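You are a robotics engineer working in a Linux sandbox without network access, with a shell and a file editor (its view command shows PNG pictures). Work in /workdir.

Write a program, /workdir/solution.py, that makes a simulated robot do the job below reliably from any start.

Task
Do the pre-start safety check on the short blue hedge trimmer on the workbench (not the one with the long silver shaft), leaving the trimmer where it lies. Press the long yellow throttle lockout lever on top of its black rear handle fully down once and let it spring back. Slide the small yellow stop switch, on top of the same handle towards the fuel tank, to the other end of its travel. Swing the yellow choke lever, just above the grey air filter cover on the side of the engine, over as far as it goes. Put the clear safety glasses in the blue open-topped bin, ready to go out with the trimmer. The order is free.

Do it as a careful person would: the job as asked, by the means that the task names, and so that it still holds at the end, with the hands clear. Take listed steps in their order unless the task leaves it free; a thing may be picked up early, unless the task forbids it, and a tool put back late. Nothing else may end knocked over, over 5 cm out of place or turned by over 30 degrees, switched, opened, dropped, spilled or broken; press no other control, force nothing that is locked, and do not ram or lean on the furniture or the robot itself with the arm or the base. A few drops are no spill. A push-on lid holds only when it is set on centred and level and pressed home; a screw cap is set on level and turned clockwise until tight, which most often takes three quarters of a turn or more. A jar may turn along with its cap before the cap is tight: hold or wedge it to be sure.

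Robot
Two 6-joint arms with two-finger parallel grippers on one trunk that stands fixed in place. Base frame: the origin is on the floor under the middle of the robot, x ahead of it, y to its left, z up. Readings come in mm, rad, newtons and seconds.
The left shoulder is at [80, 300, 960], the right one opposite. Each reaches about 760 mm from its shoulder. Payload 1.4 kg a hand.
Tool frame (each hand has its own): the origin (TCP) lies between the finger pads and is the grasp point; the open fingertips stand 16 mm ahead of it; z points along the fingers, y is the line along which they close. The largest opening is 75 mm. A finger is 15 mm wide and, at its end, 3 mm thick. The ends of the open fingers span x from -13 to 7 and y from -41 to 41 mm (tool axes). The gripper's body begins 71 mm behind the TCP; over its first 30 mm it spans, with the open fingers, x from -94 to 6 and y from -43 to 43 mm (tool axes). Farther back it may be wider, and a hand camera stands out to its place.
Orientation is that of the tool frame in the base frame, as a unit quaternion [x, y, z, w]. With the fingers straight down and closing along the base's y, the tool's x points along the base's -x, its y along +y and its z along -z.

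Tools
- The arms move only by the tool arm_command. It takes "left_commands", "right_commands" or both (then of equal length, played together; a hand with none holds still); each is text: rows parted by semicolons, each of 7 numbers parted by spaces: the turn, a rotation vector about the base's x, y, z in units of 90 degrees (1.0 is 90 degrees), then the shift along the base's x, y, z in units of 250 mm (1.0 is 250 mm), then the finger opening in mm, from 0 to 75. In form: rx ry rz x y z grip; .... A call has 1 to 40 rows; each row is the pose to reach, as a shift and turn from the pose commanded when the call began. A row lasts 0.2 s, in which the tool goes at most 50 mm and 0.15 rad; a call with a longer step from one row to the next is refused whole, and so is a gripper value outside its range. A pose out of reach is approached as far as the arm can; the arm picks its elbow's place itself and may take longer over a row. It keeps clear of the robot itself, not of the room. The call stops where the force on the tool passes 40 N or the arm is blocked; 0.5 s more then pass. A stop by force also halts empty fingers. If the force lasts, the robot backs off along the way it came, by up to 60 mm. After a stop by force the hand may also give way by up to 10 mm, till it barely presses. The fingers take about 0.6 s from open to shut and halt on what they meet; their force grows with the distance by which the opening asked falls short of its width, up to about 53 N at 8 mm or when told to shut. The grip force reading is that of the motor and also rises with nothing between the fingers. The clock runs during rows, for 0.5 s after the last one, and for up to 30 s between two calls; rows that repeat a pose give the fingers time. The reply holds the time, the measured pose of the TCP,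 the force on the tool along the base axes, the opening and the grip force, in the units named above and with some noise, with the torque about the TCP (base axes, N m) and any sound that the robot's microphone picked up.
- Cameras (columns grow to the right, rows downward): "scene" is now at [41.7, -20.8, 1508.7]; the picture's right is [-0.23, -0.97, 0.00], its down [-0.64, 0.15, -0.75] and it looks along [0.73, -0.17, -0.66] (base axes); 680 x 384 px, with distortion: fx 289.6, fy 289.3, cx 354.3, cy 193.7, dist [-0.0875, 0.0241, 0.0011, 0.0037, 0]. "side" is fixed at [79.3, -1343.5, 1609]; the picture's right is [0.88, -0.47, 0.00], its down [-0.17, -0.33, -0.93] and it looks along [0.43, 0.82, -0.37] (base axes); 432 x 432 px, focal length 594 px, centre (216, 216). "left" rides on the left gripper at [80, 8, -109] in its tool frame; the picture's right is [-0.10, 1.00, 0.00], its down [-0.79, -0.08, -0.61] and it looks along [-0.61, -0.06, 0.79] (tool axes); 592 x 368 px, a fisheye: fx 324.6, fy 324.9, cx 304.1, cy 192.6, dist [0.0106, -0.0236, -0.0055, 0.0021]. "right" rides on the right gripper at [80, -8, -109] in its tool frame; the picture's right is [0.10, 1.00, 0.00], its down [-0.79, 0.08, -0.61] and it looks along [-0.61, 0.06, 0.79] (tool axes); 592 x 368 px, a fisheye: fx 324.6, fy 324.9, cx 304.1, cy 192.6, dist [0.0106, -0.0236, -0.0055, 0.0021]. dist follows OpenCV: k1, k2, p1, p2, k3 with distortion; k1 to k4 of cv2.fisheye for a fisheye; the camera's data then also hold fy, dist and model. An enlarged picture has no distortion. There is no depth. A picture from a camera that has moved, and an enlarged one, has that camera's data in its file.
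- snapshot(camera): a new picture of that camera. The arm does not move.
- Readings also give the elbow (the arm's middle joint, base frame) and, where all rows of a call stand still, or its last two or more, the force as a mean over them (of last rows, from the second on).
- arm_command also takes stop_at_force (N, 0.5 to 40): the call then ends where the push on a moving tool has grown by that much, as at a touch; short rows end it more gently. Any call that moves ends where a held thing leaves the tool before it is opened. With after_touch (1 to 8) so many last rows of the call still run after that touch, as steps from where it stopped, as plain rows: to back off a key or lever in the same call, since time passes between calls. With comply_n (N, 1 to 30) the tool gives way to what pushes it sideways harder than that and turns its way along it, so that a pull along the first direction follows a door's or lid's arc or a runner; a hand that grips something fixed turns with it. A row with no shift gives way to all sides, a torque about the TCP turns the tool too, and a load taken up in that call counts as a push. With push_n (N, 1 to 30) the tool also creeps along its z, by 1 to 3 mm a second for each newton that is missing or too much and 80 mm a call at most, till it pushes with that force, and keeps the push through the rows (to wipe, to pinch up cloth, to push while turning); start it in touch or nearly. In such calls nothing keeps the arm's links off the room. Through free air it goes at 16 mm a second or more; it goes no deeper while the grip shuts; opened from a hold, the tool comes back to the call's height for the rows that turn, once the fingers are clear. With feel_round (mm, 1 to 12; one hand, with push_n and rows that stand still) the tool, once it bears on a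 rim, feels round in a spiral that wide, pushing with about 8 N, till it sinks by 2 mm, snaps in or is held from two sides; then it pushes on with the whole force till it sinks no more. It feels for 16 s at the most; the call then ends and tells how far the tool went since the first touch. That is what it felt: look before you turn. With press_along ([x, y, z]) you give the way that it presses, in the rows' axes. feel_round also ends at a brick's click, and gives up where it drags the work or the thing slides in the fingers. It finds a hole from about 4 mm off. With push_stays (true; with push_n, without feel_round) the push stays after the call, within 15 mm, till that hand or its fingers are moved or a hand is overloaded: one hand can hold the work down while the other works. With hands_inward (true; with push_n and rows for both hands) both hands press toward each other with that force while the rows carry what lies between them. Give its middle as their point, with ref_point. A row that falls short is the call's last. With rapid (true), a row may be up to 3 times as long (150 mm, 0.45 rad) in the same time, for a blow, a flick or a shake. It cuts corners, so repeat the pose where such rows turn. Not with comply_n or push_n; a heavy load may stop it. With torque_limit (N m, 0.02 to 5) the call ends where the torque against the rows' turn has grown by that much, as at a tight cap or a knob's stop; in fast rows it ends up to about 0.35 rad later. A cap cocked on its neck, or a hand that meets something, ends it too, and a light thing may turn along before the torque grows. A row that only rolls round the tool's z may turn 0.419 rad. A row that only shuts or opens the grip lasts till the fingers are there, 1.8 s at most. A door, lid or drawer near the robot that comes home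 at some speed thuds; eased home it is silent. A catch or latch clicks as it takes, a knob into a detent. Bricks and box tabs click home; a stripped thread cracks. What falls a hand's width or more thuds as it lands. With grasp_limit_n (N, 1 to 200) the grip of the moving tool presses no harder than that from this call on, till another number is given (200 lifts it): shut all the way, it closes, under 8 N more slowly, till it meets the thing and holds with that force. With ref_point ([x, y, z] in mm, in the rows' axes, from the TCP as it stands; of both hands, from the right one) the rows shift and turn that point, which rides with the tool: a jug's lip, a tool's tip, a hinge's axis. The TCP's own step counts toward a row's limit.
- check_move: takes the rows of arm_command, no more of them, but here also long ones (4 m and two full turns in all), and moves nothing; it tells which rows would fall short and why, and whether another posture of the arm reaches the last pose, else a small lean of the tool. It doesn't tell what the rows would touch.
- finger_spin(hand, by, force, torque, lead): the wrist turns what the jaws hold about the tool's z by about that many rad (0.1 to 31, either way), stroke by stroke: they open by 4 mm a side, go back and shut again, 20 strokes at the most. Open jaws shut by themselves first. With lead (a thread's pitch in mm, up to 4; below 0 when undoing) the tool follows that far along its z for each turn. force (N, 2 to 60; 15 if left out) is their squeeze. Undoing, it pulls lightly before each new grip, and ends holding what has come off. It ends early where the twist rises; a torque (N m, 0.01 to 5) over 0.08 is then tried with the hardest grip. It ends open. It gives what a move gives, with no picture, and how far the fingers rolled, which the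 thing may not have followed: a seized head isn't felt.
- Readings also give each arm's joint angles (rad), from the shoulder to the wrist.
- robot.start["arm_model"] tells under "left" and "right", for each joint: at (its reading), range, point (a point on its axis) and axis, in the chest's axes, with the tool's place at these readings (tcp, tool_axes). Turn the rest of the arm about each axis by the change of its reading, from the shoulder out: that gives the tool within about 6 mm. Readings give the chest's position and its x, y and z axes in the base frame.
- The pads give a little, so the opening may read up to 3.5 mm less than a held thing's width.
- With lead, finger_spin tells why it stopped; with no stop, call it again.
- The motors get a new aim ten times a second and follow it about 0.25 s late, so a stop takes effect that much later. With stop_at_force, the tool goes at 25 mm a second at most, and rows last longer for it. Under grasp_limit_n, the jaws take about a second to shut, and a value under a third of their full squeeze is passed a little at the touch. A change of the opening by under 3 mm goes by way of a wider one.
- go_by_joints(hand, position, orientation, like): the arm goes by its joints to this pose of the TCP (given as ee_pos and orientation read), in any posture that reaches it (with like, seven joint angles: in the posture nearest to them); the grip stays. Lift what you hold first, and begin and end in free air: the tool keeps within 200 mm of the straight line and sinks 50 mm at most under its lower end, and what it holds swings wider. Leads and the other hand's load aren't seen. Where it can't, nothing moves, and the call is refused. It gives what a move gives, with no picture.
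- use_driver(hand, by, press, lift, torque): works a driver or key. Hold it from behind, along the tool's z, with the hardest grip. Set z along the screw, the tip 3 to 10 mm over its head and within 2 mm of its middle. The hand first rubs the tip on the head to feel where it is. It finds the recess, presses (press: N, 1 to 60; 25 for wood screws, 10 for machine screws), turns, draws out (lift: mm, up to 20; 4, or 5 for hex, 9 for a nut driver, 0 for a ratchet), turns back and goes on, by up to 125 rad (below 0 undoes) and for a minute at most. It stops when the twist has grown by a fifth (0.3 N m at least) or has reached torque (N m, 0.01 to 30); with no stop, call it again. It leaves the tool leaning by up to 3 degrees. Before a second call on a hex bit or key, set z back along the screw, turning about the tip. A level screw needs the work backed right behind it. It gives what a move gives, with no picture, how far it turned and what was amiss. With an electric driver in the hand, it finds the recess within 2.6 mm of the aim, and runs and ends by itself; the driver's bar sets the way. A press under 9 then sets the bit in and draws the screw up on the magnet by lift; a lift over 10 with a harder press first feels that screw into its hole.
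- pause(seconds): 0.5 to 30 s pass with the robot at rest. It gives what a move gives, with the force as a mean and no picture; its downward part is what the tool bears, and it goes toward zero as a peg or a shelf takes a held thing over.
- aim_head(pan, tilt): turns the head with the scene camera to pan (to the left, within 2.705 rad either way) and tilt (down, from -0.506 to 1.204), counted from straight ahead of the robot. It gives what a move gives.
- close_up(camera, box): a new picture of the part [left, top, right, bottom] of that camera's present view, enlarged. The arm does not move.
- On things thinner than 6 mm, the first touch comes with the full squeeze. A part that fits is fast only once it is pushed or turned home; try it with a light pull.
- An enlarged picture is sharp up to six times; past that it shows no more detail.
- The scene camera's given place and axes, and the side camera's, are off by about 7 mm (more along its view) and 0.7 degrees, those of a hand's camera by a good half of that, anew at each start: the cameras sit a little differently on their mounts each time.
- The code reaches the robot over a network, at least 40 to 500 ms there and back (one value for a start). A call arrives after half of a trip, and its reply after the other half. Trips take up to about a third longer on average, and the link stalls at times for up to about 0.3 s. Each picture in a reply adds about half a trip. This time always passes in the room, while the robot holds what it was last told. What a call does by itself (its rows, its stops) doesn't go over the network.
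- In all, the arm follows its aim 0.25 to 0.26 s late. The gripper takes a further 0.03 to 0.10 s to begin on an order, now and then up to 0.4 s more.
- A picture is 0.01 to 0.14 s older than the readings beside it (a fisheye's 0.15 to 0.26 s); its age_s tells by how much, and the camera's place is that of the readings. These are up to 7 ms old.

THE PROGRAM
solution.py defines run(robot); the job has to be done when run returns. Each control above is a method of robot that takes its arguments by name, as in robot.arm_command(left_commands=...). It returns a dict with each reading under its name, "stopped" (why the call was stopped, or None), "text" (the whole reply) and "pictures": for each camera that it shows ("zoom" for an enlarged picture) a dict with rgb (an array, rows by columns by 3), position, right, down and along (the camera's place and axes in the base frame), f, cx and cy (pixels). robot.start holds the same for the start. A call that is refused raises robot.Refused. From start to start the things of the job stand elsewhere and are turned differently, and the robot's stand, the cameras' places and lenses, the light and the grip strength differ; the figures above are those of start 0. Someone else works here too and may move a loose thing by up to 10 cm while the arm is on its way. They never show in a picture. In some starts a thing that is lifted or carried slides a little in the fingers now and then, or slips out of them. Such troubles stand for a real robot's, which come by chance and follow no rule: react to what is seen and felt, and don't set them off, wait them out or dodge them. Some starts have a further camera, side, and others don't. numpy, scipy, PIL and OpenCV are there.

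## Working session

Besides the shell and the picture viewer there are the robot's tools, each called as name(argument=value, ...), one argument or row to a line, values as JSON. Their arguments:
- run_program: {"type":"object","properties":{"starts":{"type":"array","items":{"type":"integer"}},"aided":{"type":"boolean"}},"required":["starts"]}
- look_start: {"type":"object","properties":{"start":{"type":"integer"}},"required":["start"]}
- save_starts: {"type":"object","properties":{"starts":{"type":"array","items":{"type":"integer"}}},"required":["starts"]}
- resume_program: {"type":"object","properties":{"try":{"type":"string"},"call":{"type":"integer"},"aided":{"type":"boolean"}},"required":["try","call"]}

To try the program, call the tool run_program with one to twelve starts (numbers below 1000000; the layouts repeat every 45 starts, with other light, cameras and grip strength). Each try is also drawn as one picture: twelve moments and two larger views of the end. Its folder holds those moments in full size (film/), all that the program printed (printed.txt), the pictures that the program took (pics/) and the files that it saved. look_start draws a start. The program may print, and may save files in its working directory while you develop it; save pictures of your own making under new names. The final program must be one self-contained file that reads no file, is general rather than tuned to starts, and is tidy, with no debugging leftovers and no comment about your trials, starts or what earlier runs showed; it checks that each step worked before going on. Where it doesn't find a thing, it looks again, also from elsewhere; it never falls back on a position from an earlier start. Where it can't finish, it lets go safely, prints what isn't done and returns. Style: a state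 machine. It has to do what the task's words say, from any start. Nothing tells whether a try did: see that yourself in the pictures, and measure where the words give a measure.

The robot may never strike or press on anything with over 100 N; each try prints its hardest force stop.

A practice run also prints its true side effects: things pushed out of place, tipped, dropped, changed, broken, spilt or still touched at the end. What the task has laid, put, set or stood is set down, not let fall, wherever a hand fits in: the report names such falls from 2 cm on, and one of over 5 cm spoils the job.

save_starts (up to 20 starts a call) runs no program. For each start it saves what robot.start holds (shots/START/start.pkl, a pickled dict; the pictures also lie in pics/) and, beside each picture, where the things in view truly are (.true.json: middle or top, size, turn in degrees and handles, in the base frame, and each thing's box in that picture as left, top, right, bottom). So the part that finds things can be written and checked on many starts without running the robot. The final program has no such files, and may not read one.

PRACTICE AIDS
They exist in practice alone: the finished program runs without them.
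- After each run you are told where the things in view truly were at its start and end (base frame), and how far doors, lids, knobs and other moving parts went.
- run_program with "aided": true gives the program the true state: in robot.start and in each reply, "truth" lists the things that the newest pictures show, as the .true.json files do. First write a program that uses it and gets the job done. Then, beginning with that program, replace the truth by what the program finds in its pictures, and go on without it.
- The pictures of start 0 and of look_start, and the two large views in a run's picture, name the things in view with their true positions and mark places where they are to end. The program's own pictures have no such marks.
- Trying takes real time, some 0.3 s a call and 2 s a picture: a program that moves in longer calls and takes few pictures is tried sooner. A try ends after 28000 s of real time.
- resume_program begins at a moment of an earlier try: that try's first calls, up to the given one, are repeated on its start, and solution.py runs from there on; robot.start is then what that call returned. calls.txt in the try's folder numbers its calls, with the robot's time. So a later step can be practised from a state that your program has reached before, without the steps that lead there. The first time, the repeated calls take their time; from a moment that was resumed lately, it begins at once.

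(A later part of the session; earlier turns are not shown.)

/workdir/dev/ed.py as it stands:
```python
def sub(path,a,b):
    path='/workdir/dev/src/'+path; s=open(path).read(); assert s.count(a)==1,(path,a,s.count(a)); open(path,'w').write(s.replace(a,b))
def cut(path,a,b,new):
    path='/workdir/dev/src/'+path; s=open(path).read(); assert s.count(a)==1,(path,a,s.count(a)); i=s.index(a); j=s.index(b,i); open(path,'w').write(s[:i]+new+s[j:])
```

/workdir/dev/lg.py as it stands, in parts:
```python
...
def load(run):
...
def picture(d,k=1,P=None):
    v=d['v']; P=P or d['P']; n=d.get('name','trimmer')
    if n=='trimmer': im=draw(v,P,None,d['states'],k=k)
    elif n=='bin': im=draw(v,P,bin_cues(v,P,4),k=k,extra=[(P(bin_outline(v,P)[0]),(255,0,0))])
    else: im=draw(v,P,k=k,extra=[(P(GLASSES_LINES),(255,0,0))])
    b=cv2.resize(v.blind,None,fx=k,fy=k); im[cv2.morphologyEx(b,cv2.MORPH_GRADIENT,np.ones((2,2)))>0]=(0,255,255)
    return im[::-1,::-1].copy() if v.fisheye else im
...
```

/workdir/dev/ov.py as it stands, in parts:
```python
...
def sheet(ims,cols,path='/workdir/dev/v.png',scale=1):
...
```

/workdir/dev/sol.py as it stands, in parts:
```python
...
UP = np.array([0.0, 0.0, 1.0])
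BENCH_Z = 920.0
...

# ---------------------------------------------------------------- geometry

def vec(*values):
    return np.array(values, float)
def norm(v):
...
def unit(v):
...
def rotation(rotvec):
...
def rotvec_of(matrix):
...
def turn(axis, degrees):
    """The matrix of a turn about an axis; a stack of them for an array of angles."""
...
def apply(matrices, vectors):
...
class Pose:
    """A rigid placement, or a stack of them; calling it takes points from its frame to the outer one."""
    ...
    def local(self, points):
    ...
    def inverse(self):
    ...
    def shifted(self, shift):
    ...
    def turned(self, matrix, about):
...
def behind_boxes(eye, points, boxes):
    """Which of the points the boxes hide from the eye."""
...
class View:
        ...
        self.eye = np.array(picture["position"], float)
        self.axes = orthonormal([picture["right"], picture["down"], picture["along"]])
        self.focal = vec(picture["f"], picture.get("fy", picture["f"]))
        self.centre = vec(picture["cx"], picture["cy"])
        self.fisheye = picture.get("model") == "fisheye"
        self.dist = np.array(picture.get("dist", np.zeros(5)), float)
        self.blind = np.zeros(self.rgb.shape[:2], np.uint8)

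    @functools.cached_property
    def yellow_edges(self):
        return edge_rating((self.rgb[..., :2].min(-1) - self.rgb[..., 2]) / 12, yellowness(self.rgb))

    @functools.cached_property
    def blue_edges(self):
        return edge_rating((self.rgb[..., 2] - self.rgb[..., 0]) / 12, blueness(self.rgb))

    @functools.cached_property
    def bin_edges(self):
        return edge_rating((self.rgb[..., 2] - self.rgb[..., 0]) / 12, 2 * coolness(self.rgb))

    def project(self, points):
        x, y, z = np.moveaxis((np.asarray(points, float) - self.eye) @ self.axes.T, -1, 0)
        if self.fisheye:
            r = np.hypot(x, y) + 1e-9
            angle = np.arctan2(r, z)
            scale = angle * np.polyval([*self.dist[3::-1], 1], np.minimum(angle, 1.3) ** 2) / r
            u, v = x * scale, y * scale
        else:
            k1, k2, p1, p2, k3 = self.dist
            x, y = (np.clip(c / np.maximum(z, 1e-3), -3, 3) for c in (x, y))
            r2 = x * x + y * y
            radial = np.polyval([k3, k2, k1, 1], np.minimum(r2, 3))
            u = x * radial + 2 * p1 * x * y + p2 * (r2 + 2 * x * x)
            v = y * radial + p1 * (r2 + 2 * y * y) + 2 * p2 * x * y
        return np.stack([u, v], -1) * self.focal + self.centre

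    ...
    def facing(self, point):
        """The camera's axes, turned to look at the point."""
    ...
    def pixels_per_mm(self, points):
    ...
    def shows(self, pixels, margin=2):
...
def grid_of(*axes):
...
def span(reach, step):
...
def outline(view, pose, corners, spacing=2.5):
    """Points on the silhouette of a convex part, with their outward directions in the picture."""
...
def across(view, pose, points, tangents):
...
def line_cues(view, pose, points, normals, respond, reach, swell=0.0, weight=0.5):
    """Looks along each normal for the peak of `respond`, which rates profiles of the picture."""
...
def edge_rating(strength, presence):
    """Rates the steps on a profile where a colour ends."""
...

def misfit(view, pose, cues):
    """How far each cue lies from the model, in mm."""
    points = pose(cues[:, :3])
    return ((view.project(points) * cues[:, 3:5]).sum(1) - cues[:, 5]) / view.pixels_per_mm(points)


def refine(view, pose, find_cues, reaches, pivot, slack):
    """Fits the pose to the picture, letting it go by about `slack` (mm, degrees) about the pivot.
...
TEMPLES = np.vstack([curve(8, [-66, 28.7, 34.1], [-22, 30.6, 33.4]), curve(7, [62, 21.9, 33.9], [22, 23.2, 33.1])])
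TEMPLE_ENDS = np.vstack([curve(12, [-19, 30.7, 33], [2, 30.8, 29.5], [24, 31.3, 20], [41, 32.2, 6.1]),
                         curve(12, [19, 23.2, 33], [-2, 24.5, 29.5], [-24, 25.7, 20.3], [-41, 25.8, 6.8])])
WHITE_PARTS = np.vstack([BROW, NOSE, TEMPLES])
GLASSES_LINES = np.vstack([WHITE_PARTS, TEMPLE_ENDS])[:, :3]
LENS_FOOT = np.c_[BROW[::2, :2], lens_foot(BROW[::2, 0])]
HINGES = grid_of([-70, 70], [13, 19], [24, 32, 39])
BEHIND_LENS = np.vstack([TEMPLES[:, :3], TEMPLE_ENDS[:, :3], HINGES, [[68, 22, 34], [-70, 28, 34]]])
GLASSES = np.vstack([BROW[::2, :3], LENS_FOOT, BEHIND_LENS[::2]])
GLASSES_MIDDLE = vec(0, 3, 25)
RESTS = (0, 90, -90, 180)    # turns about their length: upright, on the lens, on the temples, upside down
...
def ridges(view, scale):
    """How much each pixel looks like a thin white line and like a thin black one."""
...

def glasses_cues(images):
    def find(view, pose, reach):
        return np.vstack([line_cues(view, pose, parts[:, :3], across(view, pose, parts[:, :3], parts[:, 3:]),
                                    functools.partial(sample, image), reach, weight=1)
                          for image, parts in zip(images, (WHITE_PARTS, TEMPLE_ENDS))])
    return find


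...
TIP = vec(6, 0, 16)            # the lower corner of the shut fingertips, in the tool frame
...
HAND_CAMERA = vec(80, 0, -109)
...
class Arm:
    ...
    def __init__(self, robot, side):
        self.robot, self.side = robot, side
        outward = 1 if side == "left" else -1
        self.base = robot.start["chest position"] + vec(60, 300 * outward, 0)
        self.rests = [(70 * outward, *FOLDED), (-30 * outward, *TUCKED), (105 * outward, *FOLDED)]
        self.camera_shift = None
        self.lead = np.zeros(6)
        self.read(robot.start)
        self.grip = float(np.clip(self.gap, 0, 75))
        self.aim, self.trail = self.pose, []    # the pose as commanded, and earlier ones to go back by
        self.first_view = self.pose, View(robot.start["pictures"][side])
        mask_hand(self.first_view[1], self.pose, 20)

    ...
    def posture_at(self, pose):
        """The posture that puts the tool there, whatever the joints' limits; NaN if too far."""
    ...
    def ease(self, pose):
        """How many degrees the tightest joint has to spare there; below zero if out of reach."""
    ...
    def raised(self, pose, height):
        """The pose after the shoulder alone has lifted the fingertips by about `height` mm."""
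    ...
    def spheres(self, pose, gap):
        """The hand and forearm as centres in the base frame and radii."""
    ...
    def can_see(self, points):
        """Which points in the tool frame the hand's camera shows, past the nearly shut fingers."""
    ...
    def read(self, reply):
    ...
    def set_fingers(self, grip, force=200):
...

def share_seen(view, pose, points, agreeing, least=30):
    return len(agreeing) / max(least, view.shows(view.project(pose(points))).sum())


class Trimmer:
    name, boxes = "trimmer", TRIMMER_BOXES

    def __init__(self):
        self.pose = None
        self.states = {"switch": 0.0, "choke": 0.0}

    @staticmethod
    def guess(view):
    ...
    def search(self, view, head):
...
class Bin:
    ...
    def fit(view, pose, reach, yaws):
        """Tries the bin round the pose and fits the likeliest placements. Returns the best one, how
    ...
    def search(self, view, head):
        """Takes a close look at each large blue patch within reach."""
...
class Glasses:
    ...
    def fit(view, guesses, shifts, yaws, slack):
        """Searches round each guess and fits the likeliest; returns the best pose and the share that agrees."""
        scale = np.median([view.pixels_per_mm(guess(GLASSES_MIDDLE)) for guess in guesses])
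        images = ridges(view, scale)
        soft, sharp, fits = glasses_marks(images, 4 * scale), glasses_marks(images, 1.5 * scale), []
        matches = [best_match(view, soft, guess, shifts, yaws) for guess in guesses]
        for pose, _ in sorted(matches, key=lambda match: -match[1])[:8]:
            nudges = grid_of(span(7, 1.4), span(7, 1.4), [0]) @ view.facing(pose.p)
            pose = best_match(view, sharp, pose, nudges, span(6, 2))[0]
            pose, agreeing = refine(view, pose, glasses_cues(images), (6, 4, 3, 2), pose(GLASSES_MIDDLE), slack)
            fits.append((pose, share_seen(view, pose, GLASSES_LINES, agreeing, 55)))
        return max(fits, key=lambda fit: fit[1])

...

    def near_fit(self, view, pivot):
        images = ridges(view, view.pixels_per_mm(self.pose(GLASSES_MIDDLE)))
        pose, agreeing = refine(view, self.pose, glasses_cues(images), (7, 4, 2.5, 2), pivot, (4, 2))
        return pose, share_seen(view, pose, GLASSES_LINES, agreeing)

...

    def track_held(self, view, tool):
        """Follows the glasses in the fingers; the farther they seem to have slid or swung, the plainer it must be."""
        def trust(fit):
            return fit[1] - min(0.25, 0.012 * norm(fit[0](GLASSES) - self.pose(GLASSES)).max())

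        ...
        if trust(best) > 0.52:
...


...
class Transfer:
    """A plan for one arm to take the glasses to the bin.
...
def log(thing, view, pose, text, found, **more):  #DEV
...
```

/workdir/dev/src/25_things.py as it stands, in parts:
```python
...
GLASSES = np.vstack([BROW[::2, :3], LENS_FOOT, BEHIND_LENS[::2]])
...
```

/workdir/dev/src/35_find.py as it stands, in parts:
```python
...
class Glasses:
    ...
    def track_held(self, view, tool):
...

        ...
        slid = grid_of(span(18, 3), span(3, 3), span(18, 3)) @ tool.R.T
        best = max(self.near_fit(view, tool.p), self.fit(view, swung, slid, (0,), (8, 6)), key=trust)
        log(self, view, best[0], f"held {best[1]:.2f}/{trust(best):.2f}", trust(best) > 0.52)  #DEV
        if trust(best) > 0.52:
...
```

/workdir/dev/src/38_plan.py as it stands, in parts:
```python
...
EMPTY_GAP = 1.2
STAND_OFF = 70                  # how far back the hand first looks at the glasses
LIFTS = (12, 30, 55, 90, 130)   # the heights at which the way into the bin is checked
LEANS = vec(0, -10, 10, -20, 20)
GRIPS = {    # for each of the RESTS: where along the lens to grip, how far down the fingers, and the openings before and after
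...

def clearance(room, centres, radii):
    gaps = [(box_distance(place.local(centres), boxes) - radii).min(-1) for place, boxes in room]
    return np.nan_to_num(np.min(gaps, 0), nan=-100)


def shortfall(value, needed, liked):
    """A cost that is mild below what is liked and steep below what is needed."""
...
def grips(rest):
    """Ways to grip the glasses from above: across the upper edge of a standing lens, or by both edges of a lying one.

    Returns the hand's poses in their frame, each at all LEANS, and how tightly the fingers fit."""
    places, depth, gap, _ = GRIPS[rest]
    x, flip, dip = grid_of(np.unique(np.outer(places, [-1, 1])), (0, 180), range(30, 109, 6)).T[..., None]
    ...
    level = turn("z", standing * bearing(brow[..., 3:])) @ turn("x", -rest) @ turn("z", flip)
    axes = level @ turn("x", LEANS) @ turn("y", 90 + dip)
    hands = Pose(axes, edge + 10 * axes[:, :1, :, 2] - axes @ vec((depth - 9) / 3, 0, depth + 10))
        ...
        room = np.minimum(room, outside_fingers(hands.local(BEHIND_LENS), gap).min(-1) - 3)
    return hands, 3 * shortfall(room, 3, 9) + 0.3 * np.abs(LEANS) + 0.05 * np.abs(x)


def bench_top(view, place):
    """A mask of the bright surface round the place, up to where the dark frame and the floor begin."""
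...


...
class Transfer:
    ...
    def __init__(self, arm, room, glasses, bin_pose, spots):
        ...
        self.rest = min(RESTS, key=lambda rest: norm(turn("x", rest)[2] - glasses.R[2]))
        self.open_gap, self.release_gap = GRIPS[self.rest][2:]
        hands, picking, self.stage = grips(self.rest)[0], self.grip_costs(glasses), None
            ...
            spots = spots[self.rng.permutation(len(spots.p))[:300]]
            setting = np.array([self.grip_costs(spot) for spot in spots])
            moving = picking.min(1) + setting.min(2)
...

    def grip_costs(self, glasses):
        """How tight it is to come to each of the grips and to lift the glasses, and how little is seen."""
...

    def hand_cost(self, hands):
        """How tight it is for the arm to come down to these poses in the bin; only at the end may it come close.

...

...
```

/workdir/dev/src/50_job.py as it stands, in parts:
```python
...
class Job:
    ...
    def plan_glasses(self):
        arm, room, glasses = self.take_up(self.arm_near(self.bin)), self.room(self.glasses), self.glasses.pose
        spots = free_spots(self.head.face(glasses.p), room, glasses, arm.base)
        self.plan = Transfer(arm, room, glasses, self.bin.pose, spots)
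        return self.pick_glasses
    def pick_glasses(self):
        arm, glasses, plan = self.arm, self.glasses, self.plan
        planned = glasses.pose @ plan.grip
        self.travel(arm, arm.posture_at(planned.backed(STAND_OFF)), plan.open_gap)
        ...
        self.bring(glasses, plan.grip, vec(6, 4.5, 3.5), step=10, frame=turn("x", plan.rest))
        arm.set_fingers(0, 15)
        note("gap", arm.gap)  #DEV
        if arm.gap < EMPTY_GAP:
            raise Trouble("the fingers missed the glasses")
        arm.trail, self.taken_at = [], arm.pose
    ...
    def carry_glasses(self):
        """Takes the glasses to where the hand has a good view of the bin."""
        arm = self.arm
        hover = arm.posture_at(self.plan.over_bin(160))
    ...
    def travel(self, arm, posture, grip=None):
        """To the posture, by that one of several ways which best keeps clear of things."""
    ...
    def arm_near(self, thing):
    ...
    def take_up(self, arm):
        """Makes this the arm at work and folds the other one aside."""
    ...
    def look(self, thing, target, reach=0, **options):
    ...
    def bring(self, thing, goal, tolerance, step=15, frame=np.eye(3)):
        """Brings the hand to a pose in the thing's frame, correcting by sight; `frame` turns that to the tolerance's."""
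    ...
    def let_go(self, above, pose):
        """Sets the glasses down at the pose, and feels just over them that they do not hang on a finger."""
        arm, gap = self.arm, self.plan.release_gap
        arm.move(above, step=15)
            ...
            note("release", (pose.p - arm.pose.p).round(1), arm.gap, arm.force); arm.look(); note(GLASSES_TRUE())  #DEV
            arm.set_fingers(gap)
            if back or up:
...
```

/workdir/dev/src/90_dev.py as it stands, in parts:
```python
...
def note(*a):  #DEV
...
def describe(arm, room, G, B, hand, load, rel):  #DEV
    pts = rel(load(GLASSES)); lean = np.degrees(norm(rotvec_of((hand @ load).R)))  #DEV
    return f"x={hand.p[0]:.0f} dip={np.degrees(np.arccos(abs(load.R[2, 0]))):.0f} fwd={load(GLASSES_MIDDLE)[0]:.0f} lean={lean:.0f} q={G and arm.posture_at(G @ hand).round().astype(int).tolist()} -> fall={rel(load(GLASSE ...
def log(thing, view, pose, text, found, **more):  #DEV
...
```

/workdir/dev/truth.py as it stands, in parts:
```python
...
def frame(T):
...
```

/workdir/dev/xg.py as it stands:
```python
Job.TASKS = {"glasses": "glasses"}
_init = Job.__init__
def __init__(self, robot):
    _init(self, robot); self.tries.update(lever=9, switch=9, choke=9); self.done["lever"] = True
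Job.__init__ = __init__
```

```bash
cd /workdir/dev; python3 - <<'EOF'
from ed import *
p='25_things.py'
sub(p,'''HINGES = grid_of([-70, 70], [13, 19], [24, 32, 39])
BEHIND_LENS = np.vstack([TEMPLES[:, :3], TEMPLE_ENDS[:, :3], HINGES, [[68, 22, 34], [-70, 28, 34]]])
''','''HINGES = vec([-72, -67.3, 7, 19.5, 23, 41], [67.3, 72, 7, 19.5, 23, 41])
BEHIND_LENS = np.vstack([TEMPLES[:, :3], TEMPLE_ENDS[:, :3], grid_of([-70, 70], [13, 19], [24, 32, 39]),
                         [[68, 22, 34], [-70, 28, 34]]])
''')
cut(p,'def glasses_cues(images):','\n\n# ------','''def glasses_features(view, pose):
    """The white lines, black lines and hinge outlines that should show: points, and directions across them."""
    features = [(parts[:, :3], across(view, pose, parts[:, :3], parts[:, 3:])) for parts in (WHITE_PARTS, TEMPLE_ENDS)]
    for hinge in HINGES:
        corners = grid_of(*hinge.reshape(3, 2))
        if view.pixels_per_mm(pose(corners[0])) > 1.8:
            features.append(outline(view, pose, corners, 3))
    eye = pose.local(view.eye)
    showing = [~behind_boxes(eye, points + 7 * unit(eye - points), HINGES) for points, _ in features]
    return [(points[shown], normals[shown]) for (points, normals), shown in zip(features, showing)]


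def fit_glasses(view, images, pose, *limits):
    """As refine, for the glasses; returns the pose and the share of their features that is seen."""
    ratings = [functools.partial(sample, image) for image in images] + [view.white_edges] * 2

    def cues(view, pose, reach):
        return np.vstack([line_cues(view, pose, *feature, rating, reach, weight=1)
                          for feature, rating in zip(glasses_features(view, pose), ratings)])

    pose, agreeing = refine(view, pose, cues, *limits)
    return pose, share_seen(view, pose, np.vstack([points for points, _ in glasses_features(view, pose)]), agreeing, 45)
''')
p='10_geom.py'
sub(p,'''    def project(self, points):''','''    @functools.cached_property
    def white_edges(self):
        level = 5 * np.log(self.rgb.min(-1) + 10)
        return edge_rating(level, level / 2)

    def project(self, points):''')
p='35_find.py'
cut(p,'def share_seen','class Trimmer','')
sub('15_fit.py','def misfit(view, pose, cues):','''def share_seen(view, pose, points, agreeing, least=30):
    return len(agreeing) / max(least, view.shows(view.project(pose(points))).sum())


def misfit(view, pose, cues):''')
sub(p,'''            pose, agreeing = refine(view, pose, glasses_cues(images), (6, 4, 3, 2), pose(GLASSES_MIDDLE), slack)
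            fits.append((pose, share_seen(view, pose, GLASSES_LINES, agreeing, 55)))
''','''            fits.append(fit_glasses(view, images, pose, (6, 4, 3, 2), pose(GLASSES_MIDDLE), slack))
''')
cut(p,'    def near_fit(self','    def track_held','''    def near_fit(self, view, pivot, shift=0):
        images = ridges(view, view.pixels_per_mm(self.pose(GLASSES_MIDDLE)))
        return fit_glasses(view, images, self.pose.shifted(shift), (7, 4, 2.5, 2), pivot, (4, 1.5))

    def track(self, view, target, reach=0):
        """Fits them where they are expected; if that is poor, from starts all round; with a reach, by a search."""
        pivot, axes = self.pose(target), view.facing(self.pose(GLASSES_MIDDLE))
        fits = [self.near_fit(view, pivot)]
        if reach:
            fits.append(self.fit(view, [self.pose.shifted(depth * axes[2]) for depth in span(reach, 10)],
                                 grid_of(span(reach, 3), span(reach, 3), [0]) @ axes, span(8, 4), (10, 3)))
        if max(share for _, share in fits) < 0.75:
            fits += [self.near_fit(view, pivot, shift @ axes) for shift in grid_of(span(14, 7), span(14, 7), [0])]
        pose, share = max(fits, key=lambda fit: fit[1])
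        log(self, view, pose, f"{share:.2f}", share > 0.5, target=target, reach=reach)  #DEV
        if share > 0.5:
            self.pose = pose
        return share > 0.5

''')
s=open('lg.py').read().replace("extra=[(P(GLASSES_LINES),(255,0,0))]","extra=[(P(f[0]),(255,0,0)) for f in glasses_features(v,P)]"); open('lg.py','w').write(s)
EOF
./build.sh xg.py; cat > gt.py <<'EOF'
from lg import *
import sol,time,glob
sol.log=lambda *a,**k:None
ims=[]
for a in sys.argv[1:]:
    run,ii=a.split(':'); L=load(run.replace('_','_start')); g=Glasses(); out=[]
    for i in map(int,ii.split(',')):
        d=L[i]
        if d['reach']: g.pose=Pose(*d['prior'])
        before=g.pose; t0=time.time(); ok=g.track(d['v'],d['target'],d['reach']); P=g.pose; tip=d['T'](TIP); e=before.inverse()@P
        out.append(f"{i}:{g.near_fit(d['v'],tip)[1]:.2f}{'' if ok else 'L'} j{norm(P.local(tip)-before.local(tip)):.0f}/{np.degrees(norm(rotvec_of(e.R))):.0f} {P.local(tip).round().astype(int)} {time.time()-t0:.1f}s")
        im=cv2.resize(picture(d,P=P),(494,307),interpolation=cv2.INTER_AREA); cv2.putText(im,run[4:]+':'+str(i),(5,20),0,.6,(255,255,0),2); ims.append(im[90:,60:400])
    print(run,*out,sep=' | ')
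sheet(ims,4)
EOF
python3 gt.py 033_126:4,9,10,11,12,13 033_134:8,9,10,11,12,13 033_134:24,25,26 033_126:19
```

```text
033_126 | 4:0.28L j0/0 [-43 -11  62] 1.4s | 9:0.69 j12/2 [-70   4  53] 1.3s | 10:0.69 j4/2 [-42 -12  36] 1.4s | 11:0.87 j18/9 [-26 -11  41] 0.2s | 12:0.60 j3/1 [-41  -9  41] 1.4s | 13:0.65 j20/2 [-42 -26  24] 1.4s
033_134 | 8:0.78 j13/3 [ 54 -26  65] 0.3s | 9:0.87 j5/3 [ 19 -16  39] 0.2s | 10:0.68 j5/4 [ 15 -20  45] 1.3s | 11:0.90 j7/3 [ 18 -18  31] 0.2s | 12:0.71 j14/3 [ 10 -12  29] 1.3s | 13:0.72 j12/5 [ 26 -23  35] 0.2s
033_134 | 24:0.76 j11/3 [ 50 -14  68] 1.3s | 25:0.78 j5/2 [ 17 -19  37] 0.2s | 26:0.85 j2/3 [ 13 -18  41] 0.2sTraceback (most recent call last):
  File "/workdir/dev/gt.py", line 10, in <module>
    before=g.pose; t0=time.time(); ok=g.track(d['v'],d['target'],d['reach']); P=g.pose; tip=d['T'](TIP); e=before.inverse()@P
                                      ~~~~~~~^^^^^^^^^^^^^^^^^^^^^^^^^^^^^^^
  File "/workdir/dev/sol.py", line 1071, in track
    pivot, axes = self.pose(target), view.facing(self.pose(GLASSES_MIDDLE))
                  ~~~~~~~~~^^^^^^^^
TypeError: 'NoneType' object is not callable
```

View /workdir/dev/v.png

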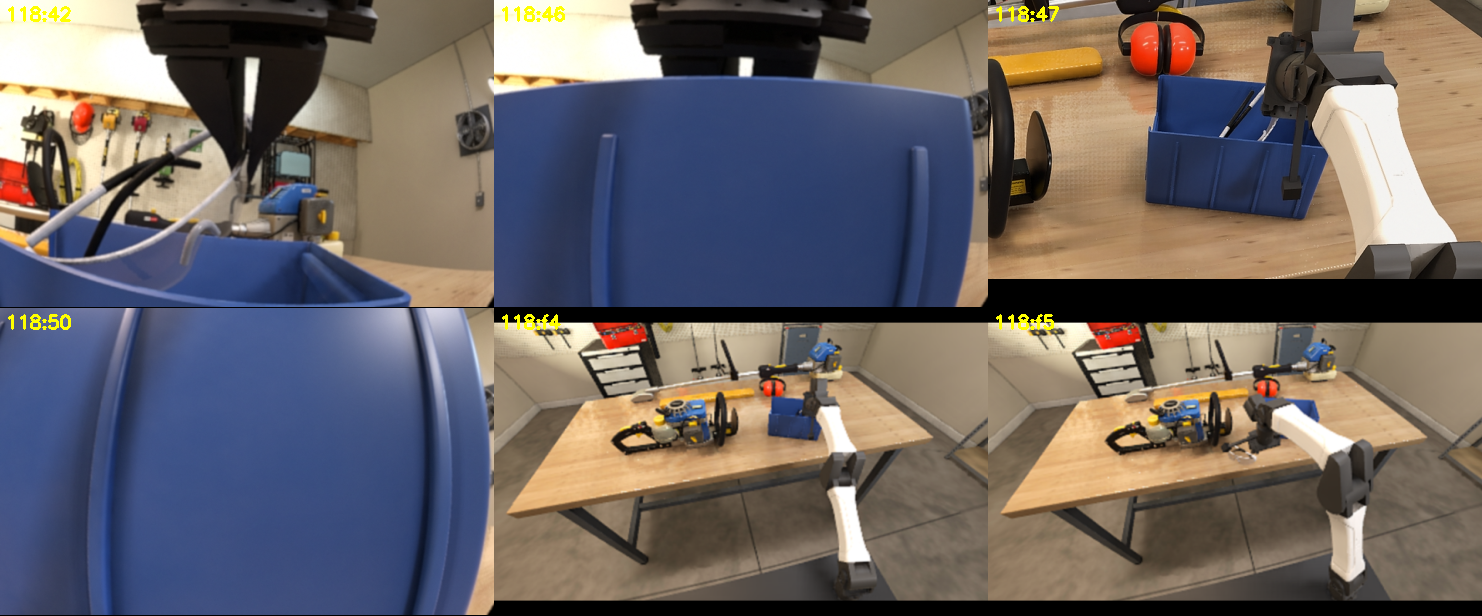

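```bash
cd /workdir/dev; python3 gt.py 033_126:4,9,10,11,12,13 033_134:8,9,10,11,12,13 >/dev/null
```

```text
(no output)
```

View /workdir/dev/v.png

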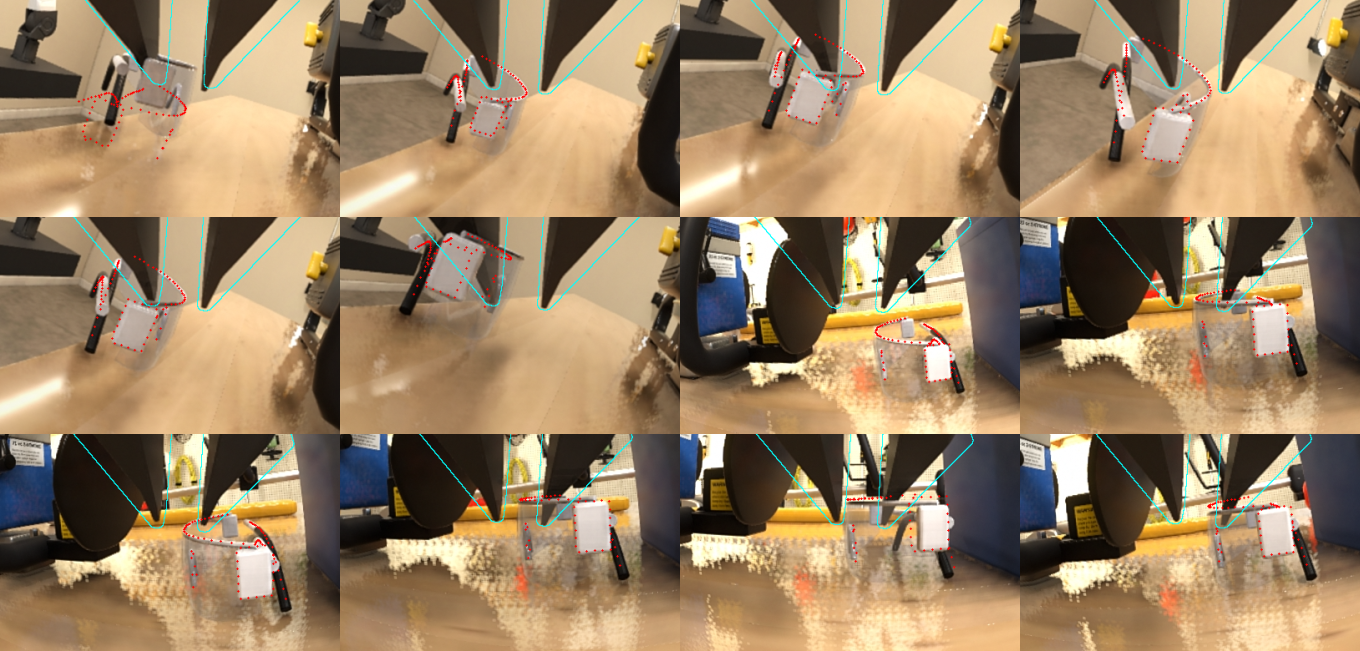

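```bash
cd /workdir/dev; python3 - <<'EOF'
from ed import *
p='35_find.py'
cut(p,'    def near_fit(self','    def track_held','''    def track(self, view, target, reach=0):
        """Fits them where they are expected or, with a reach, found; while the fit is poor it tries starts round it."""
        images, axes = ridges(view, view.pixels_per_mm(self.pose.p)), view.facing(self.pose(GLASSES_MIDDLE))
        fits = [fit_glasses(view, images, self.pose, self.pose(target), (4, 2))]
        if reach:
            fits.append(self.fit(view, [self.pose.shifted(depth * axes[2]) for depth in span(reach, 10)],
                                 grid_of(span(reach, 3), span(reach, 3), [0]) @ axes, span(8, 4), (10, 4)))
        pose, share = max(fits, key=lambda fit: fit[1])
        for size in (1, 1.5, 0.7):
            if share < 0.8:
                nearest, ways = min(pose(GLASSES), key=lambda point: norm(point - view.eye)), size * np.r_[axes, -axes]
                starts = [pose.shifted(8 * way) for way in ways] + [pose.turned(rotation(way / 11), nearest) for way in ways]
                fits = [fit_glasses(view, images, start, nearest, (4, 2)) for start in starts]
                pose, share = max([(pose, share), *fits], key=lambda fit: fit[1] - 0.03 * (fit[0] is not pose))
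        log(self, view, pose, f"{share:.2f}", share > 0.55, target=target, reach=reach)  #DEV
        if share > 0.55:
            self.pose = pose
        return share > 0.55

''')
sub(p,'''        best = max(self.near_fit(view, tool.p), self.fit(view, swung, slid, (0,), (8, 6)), key=trust)
''','''        near = fit_glasses(view, ridges(view, view.pixels_per_mm(self.pose.p)), self.pose, tool.p, (4, 2))
        best = max(near, self.fit(view, swung, slid, (0,), (8, 6)), key=trust)
''')
sub(p,'fit_glasses(view, images, pose, (6, 4, 3, 2), pose(GLASSES_MIDDLE), slack)','fit_glasses(view, images, pose, pose(GLASSES_MIDDLE), slack)')
p='25_things.py'
sub(p,'def fit_glasses(view, images, pose, *limits):','def fit_glasses(view, images, pose, pivot, slack):')
sub(p,'refine(view, pose, cues, *limits)','refine(view, pose, cues, (7, 4, 2.5, 2), pivot, slack)')
s=open('gt.py').read().replace("sol.log=lambda *a,**k:None","SH=[0]\ndef lg_(t,v,p,text,*a,**k): SH[0]=text\nsol.log=lg_").replace("{g.near_fit(d['v'],tip)[1]:.2f}","{SH[0]}"); open('gt.py','w').write(s)
EOF
./build.sh xg.py; python3 gt.py 033_126:9,10,11,12,13,18,19 033_134:8,9,10,11,12,13,24,25,26
```

```text
033_126 | 9:0.75 j11/3 [-72   4  54] 0.7s | 10:0.68 j4/3 [-41 -13  36] 0.7s | 11:0.87 j18/9 [-26 -11  41] 0.2s | 12:0.66 j3/1 [-41  -9  41] 0.7s | 13:0.79 j31/3 [-53 -27  25] 0.7s | 18:0.75 j12/4 [-70   9  54] 0.8s | 19:0.69 j5/1 [-42 -16  50] 0.6s
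033_134 | 8:0.78 j13/3 [ 54 -26  65] 0.8s | 9:0.89 j5/3 [ 19 -16  39] 0.2s | 10:0.73 j5/5 [ 16 -20  45] 0.7s | 11:0.88 j7/4 [ 17 -18  31] 0.2s | 12:0.69 j24/9 [-1 -1 35] 0.8s | 13:0.88 j9/5 [ 23 -23  35] 0.2s | 24:0.76 j13/3 [ 52 -14  69] 0.8s | 25:0.82 j5/2 [ 17 -18  37] 0.4s | 26:0.85 j2/4 [ 13 -18  41] 0.2s
(868, 1360, 3)
```

View /workdir/dev/v.png

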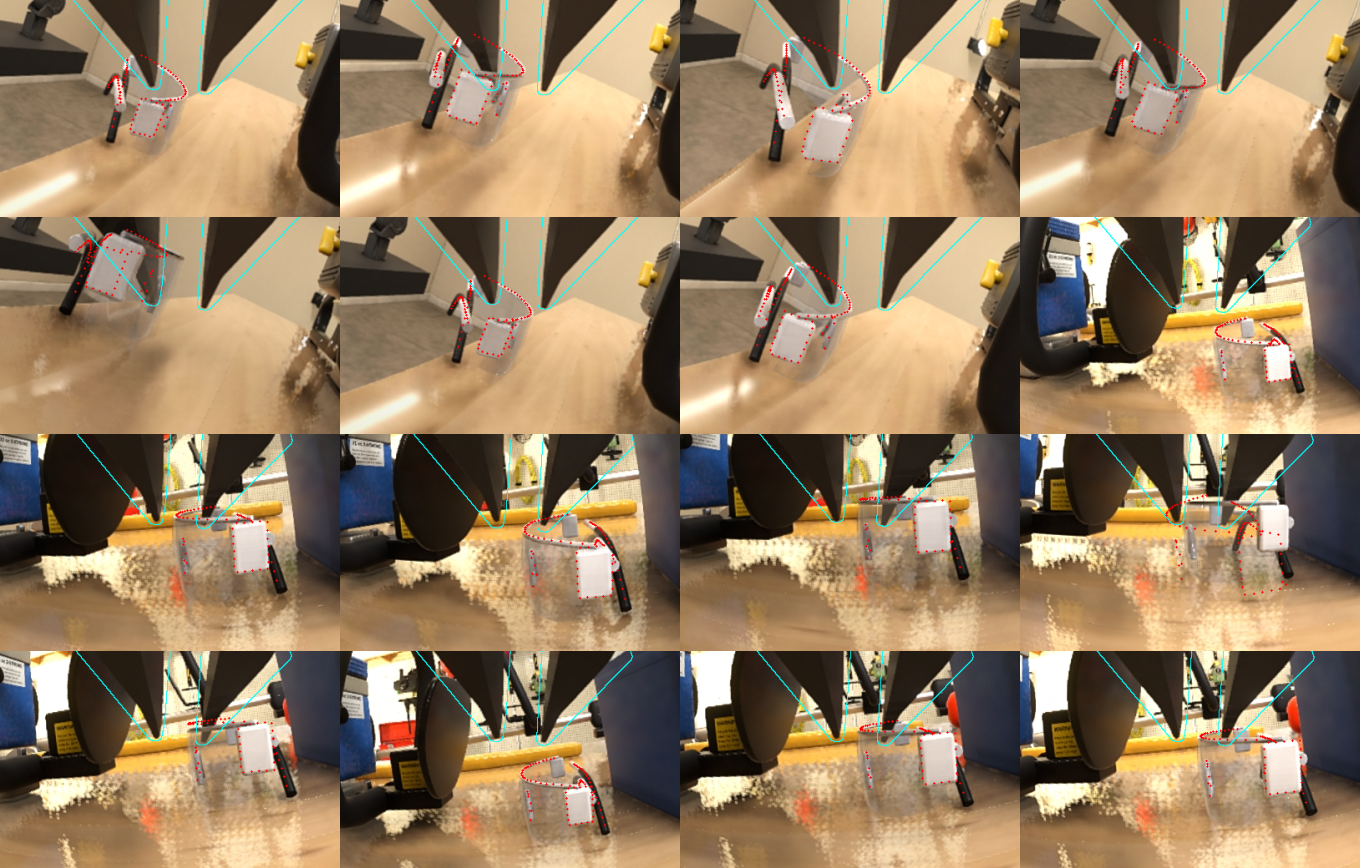

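```bash
cd /workdir/dev; python3 - <<'EOF'
from ed import *
p='35_find.py'
cut(p,'        pose, share = max(fits, key=lambda fit: fit[1])\n        for size in','        log(self, view, pose, f"{share:.2f}", share > 0.55','''        if max(share for _, share in fits) < 0.75:
            fits += [fit_glasses(view, images, self.pose.shifted(shift), self.pose(target), (4, 1.5))
                     for shift in grid_of(span(14, 7), span(14, 7), [0]) @ axes]
        pose, share = max(fits, key=lambda fit: fit[1])
''')
sub(p,'''        """Fits them where they are expected or, with a reach, found; while the fit is poor it tries starts round it."""''','''        """Fits them where they are expected, searches within the reach, and tries starts all round if that is poor."""''')
p='38_plan.py'
cut(p,'LEANS = vec(','\n\ndef clearance','''SLANTS = np.vstack([grid_of((0, -10, 10, -20, 20, -30, 30, -38, 38), [0]),    # how far the fingers may lean and twist
                    grid_of((0, -15, 15), (-25, 25))])                        # off the lens that they are to grip
GRIPS = {    # for each of the RESTS: where along the lens to grip, how far down the fingers, and how wide they open
    0: ((0, 16, 30, 41, 48), -6, 26), 180: ((28, 36, 44), -6, 26), 90: ((44, 50), 8, 64), -90: ((28, 36, 44), -4, 64)}
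''')
sub(p,'each at all LEANS,','each at all SLANTS,')
sub(p,'places, depth, gap, _ = GRIPS[rest]','places, depth, gap = GRIPS[rest]')
sub(p,'axes = level @ turn("x", LEANS) @ turn("y", 90 + dip)','axes = level @ turn("z", SLANTS[:, 1]) @ turn("x", SLANTS[:, 0]) @ turn("y", 90 + dip)')
sub(p,'return hands, 3 * shortfall(room, 3, 9) + 0.3 * np.abs(LEANS) + 0.05 * np.abs(x)','return hands, 3 * shortfall(room, 3, 9) + 0.015 * norm(SLANTS) ** 2 + 0.05 * np.abs(x)')
sub(p,'''def bench_top(''','''def held_off(hands, distance, up=UP):
    """The poses drawn back along the fingers and somewhat upwards, within the plane between them."""
    return hands.shifted(distance * apply(hands.R, unit(unit(up @ hands.R * [1, 0, 1]) - 1.5 * UP)))


def bench_top(''')
sub(p,'self.open_gap, self.release_gap = GRIPS[self.rest][2:]','self.gap = GRIPS[self.rest][2]')
sub(p,'setting = np.array([self.grip_costs(spot) for spot in spots])','setting = np.array([self.grip_costs(spot, 5) for spot in spots])')
cut(p,'    def grip_costs','    def hand_cost','''    def grip_costs(self, glasses, slants=None):
        """How tight it is to come to each of the grips and to lift the glasses, and how poorly they are seen."""
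        arm, (hands, costs) = self.arm, (table[:, :slants] for table in grips(self.rest))
        costs = np.where((costs < 50) & (arm.ease(glasses @ hands) > 0), costs, np.inf)
        near = np.isfinite(costs)
        poses = glasses @ hands[near]
        way = [held_off(poses, distance) for distance in (0, 30, STAND_OFF)] + [arm.raised(poses, h) for h in (25, 55)]
        gap = np.min([clearance(self.room, *arm.spheres(pose, self.gap)) for pose in way], 0)
        eyes, lines = way[1](HAND_CAMERA), glasses(GLASSES_LINES)
        seen = arm.can_see(way[1].local(lines))
        for place, boxes in self.room:
            seen &= ~behind_boxes(place.local(eyes)[:, None], place.local(lines), boxes)
        costs[near] += (shortfall(gap, 5, 12) + shortfall(np.min([arm.ease(pose) for pose in way], 0), 3, 9)
                        + shortfall(arm.posture_at(poses)[:, 2], 38, 56) + shortfall(30 * seen.mean(1), 15, 27)
                        + shortfall(eyes[:, 2] - BENCH_Z, 40, 90))
        return costs

''')
s=open('src/38_plan.py').read().replace('self.release_gap','self.gap'); open('src/38_plan.py','w').write(s)
p='50_job.py'
cut(p,'        planned = glasses.pose @ plan.grip','        arm.set_fingers(0, 15)\n        note("gap", arm.gap)  #DEV\n        if arm.gap < EMPTY_GAP:\n            raise','''        planned, frame = glasses.pose @ plan.grip, turn("x", plan.rest)
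        self.travel(arm, arm.posture_at(held_off(planned, STAND_OFF)), plan.gap)
        self.look(glasses, plan.grip.p, 24)
        self.bring(glasses, held_off(plan.grip, 32, frame[2]), vec(6, 3.5, 4), frame=frame)
        self.bring(glasses, plan.grip, vec(6, 5, 4), step=10, frame=frame)
''')
sub(p,'arm, gap = self.arm, self.plan.release_gap','arm = self.arm')
sub(p,'arm.set_fingers(gap)','arm.set_fingers(self.plan.gap)')
sub('90_dev.py','*arm.spheres(B @ rel, 16)','*arm.spheres(B @ rel, 26)')
EOF
./build.sh xg.py; time python3 pl1.py 2>&1 | grep -v '^stage' | sed 's/ -> /\t/; s/ q=\[[^]]*\]$//; s/ fwd=[-0-9]*//; s/, / /g; s/ low=.*clear/ c/' | paste - - | sed 's/direct \([0-9]*\) [0-9]*\tplan 0/\1/' | cut -c1-130
```

```text
0 6 6 6 x=-40 dip=58 lean=0 q=[4 23 87 44 -25 -39]	fall=-0 c=16
1 29 29 19 x=49 dip=57 lean=20 q=[14 9 112 14 -3 -31]	fall=8 c=9
2 8 8 7 x=-41 dip=64 lean=10 q=[13 37 64 53 -18 -51]	fall=-1 c=15
3 0 0 0 x=1 dip=60 lean=0 q=[28 15 96 44 16 29]	fall=-0 c=12
4 25 25 14 x=46 dip=85 lean=20 q=[20 29 76 55 5 88]	fall=10 c=8
5 16 16 6 x=38 dip=69 lean=0 q=[9 9 101 54 18 46]	fall=6 c=4
6 29 29 13 x=21 dip=72 lean=20 q=[23 32 71 60 -21 -101]	fall=8 c=2
7 24 24 24 x=-40 dip=58 lean=20 q=[14 36 70 35 -13 -47]	fall=-0 c=14
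8 13 13 5 x=-40 dip=58 lean=0 q=[18 0 115 30 -9 -13]	fall=4 c=4
9 5 5 5 x=-30 dip=61 lean=10 q=[21 27 81 43 -10 -36]	fall=-0 c=15
10 4 4 0 x=1 dip=54 lean=0 q=[8 30 77 37 0 -1]	fall=2 c=12
11 7 7 7 x=26 dip=79 lean=10 q=[11 16 91 61 11 84]	fall=0 c=11
12 4 4 4 x=19 dip=54 lean=0 q=[-6 12 102 30 -5 -6]	fall=0 c=10
13 29 29 17 x=22 dip=84 lean=20 q=[18 33 71 56 -2 -80]	fall=9 c=4
14 1 1 1 x=-17 dip=60 lean=0 q=[12 5 106 58 -28 -67]	fall=-1 c=11
15 36 36 7 x=-12 dip=84 lean=10 q=[-60 12 99 58 -3 105]	fall=27 c=12
16 5 5 5 x=1 dip=60 lean=10 q=[7 3 108 54 -29 -82]	fall=-0 c=12
17 8 8 8 x=-49 dip=61 lean=10 q=[5 16 96 49 -32 -40]	fall=-1 c=15
18 8 8 7 x=-0 dip=48 lean=10 q=[37 41 62 43 -27 -48]	fall=-0 c=8
19 11 11 5 x=23 dip=84 lean=10 q=[12 9 102 58 -4 101]	fall=0 c=19
20 9 9 7 x=-18 dip=49 lean=10 q=[12 11 102 57 -42 -91]	fall=-0 c=10
21 4 4 4 x=4 dip=78 lean=10 q=[11 8 102 58 -9 -77]	fall=-1 c=17
22 6 6 6 x=27 dip=67 lean=10 q=[7 13 96 56 22 79]	fall=-1 c=16
23 76 76 20 x=26 dip=73 lean=20 q=[24 51 40 64 -9 -67]	fall=41 c=1
24 53 53 15 x=-47 dip=75 lean=20 q=[36 39 60 58 15 -18]	fall=31 c=2
25 19 19 6 x=26 dip=79 lean=10 q=[14 8 101 60 11 87]	fall=12 c=8
26 5 5 5 x=-1 dip=60 lean=10 q=[28 13 100 37 -8 -32]	fall=-0 c=11
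27 4 4 4 x=2 dip=66 lean=10 q=[20 10 99 59 -23 -86]	fall=-0 c=18
28 60 60 16 x=-48 dip=61 lean=10 q=[20 48 48 49 -13 -1]	fall=30 c=2
29 27 27 15 x=26 dip=79 lean=20 q=[28 23 85 57 17 107]	fall=9 c=5
30 40 40 10 x=27 dip=67 lean=20 q=[28 39 62 49 -6 -53]	fall=19 c=2
31 64 64 14 x=-47 dip=75 lean=10 q=[-3 42 54 65 -6 -45]	fall=37 c=1
32 32 32 11 x=-25 dip=84 lean=20 q=[23 41 57 63 9 99]	fall=20 c=11
33 17 17 9 x=29 dip=50 lean=0 q=[13 19 92 53 -39 -65]	fall=7 c=8
34 5 5 5 x=-1 dip=60 lean=10 q=[7 22 86 57 -28 -78]	fall=-1 c=10
35 22 22 10 x=45 dip=90 lean=10 q=[23 15 94 61 1 98]	fall=9 c=6
36 79 65 23 x=17 dip=54 lean=30 q=[28 50 48 47 -32 -82]	fall=19 c=11
37 9 9 5 x=-47 dip=71 lean=0 q=[42 36 63 58 -9 -21]	fall=2 c=11
38 10 10 6 x=-41 dip=64 lean=0 q=[25 7 104 51 25 53]	fall=1 c=4
39 26 26 17 x=33 dip=79 lean=20 q=[24 25 83 52 -10 -84]	fall=3 c=3
40 14 14 14 x=19 dip=60 lean=20 q=[14 35 70 42 -15 15]	fall=-1 c=17
41 13 13 3 x=26 dip=79 lean=10 q=[39 15 93 58 -8 -70]	fall=8 c=6
42 3 3 3 x=-16 dip=66 lean=0 q=[14 14 94 60 -21 -60]	fall=-1 c=10
43 16 16 16 x=-39 dip=53 lean=10 q=[13 36 67 52 -37 -68]	fall=-0 c=15
44 537 238 22 x=49 dip=61 lean=30 q=[12 45 59 30 0 -44]	fall=48 c=2
real	3m11.225s
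user	3m8.387s
sys	0m2.859s
```

```bash
cd /workdir/dev; python3 - <<'EOF'
from ed import *
p='50_job.py'
sub(p,'arm, room, glasses = self.take_up(self.arm_near(self.bin)), self.room','arm, room, glasses = self.arm_near(self.bin), self.room')
sub(p,'self.plan = Transfer(arm, room','self.plan = Transfer(self.take_up(arm), room')
EOF
./build.sh xg.py; cat > nt.sh <<'EOF'
#!/bin/bash
for d in /workdir/runs/$1; do echo "== $d"; sed '/TASK lever/q' $d/notes.txt | grep -v 'travel\|switch\|choke\| t [0-9]\|^ L[0-9]* b .*\] [-0-9]*$\|  load\|^shift\| rest \| up \[' | sed 's/ q=None//; s/\.0\([],]\)/\1/g; s/, (\[[5-8].*$//; s/ gap=[0-9]*//; s/  */ /g; s/^replan \([0-9]*\).*fall=\([-0-9]*\).*/re \1 f\2/; s/ fwd=[-0-9]*//; s/, / /g' | cut -c1-150 | head -${2:-60} | tr '\n' '|'; echo; done
EOF
chmod +x nt.sh
```

```text
(no output)
```

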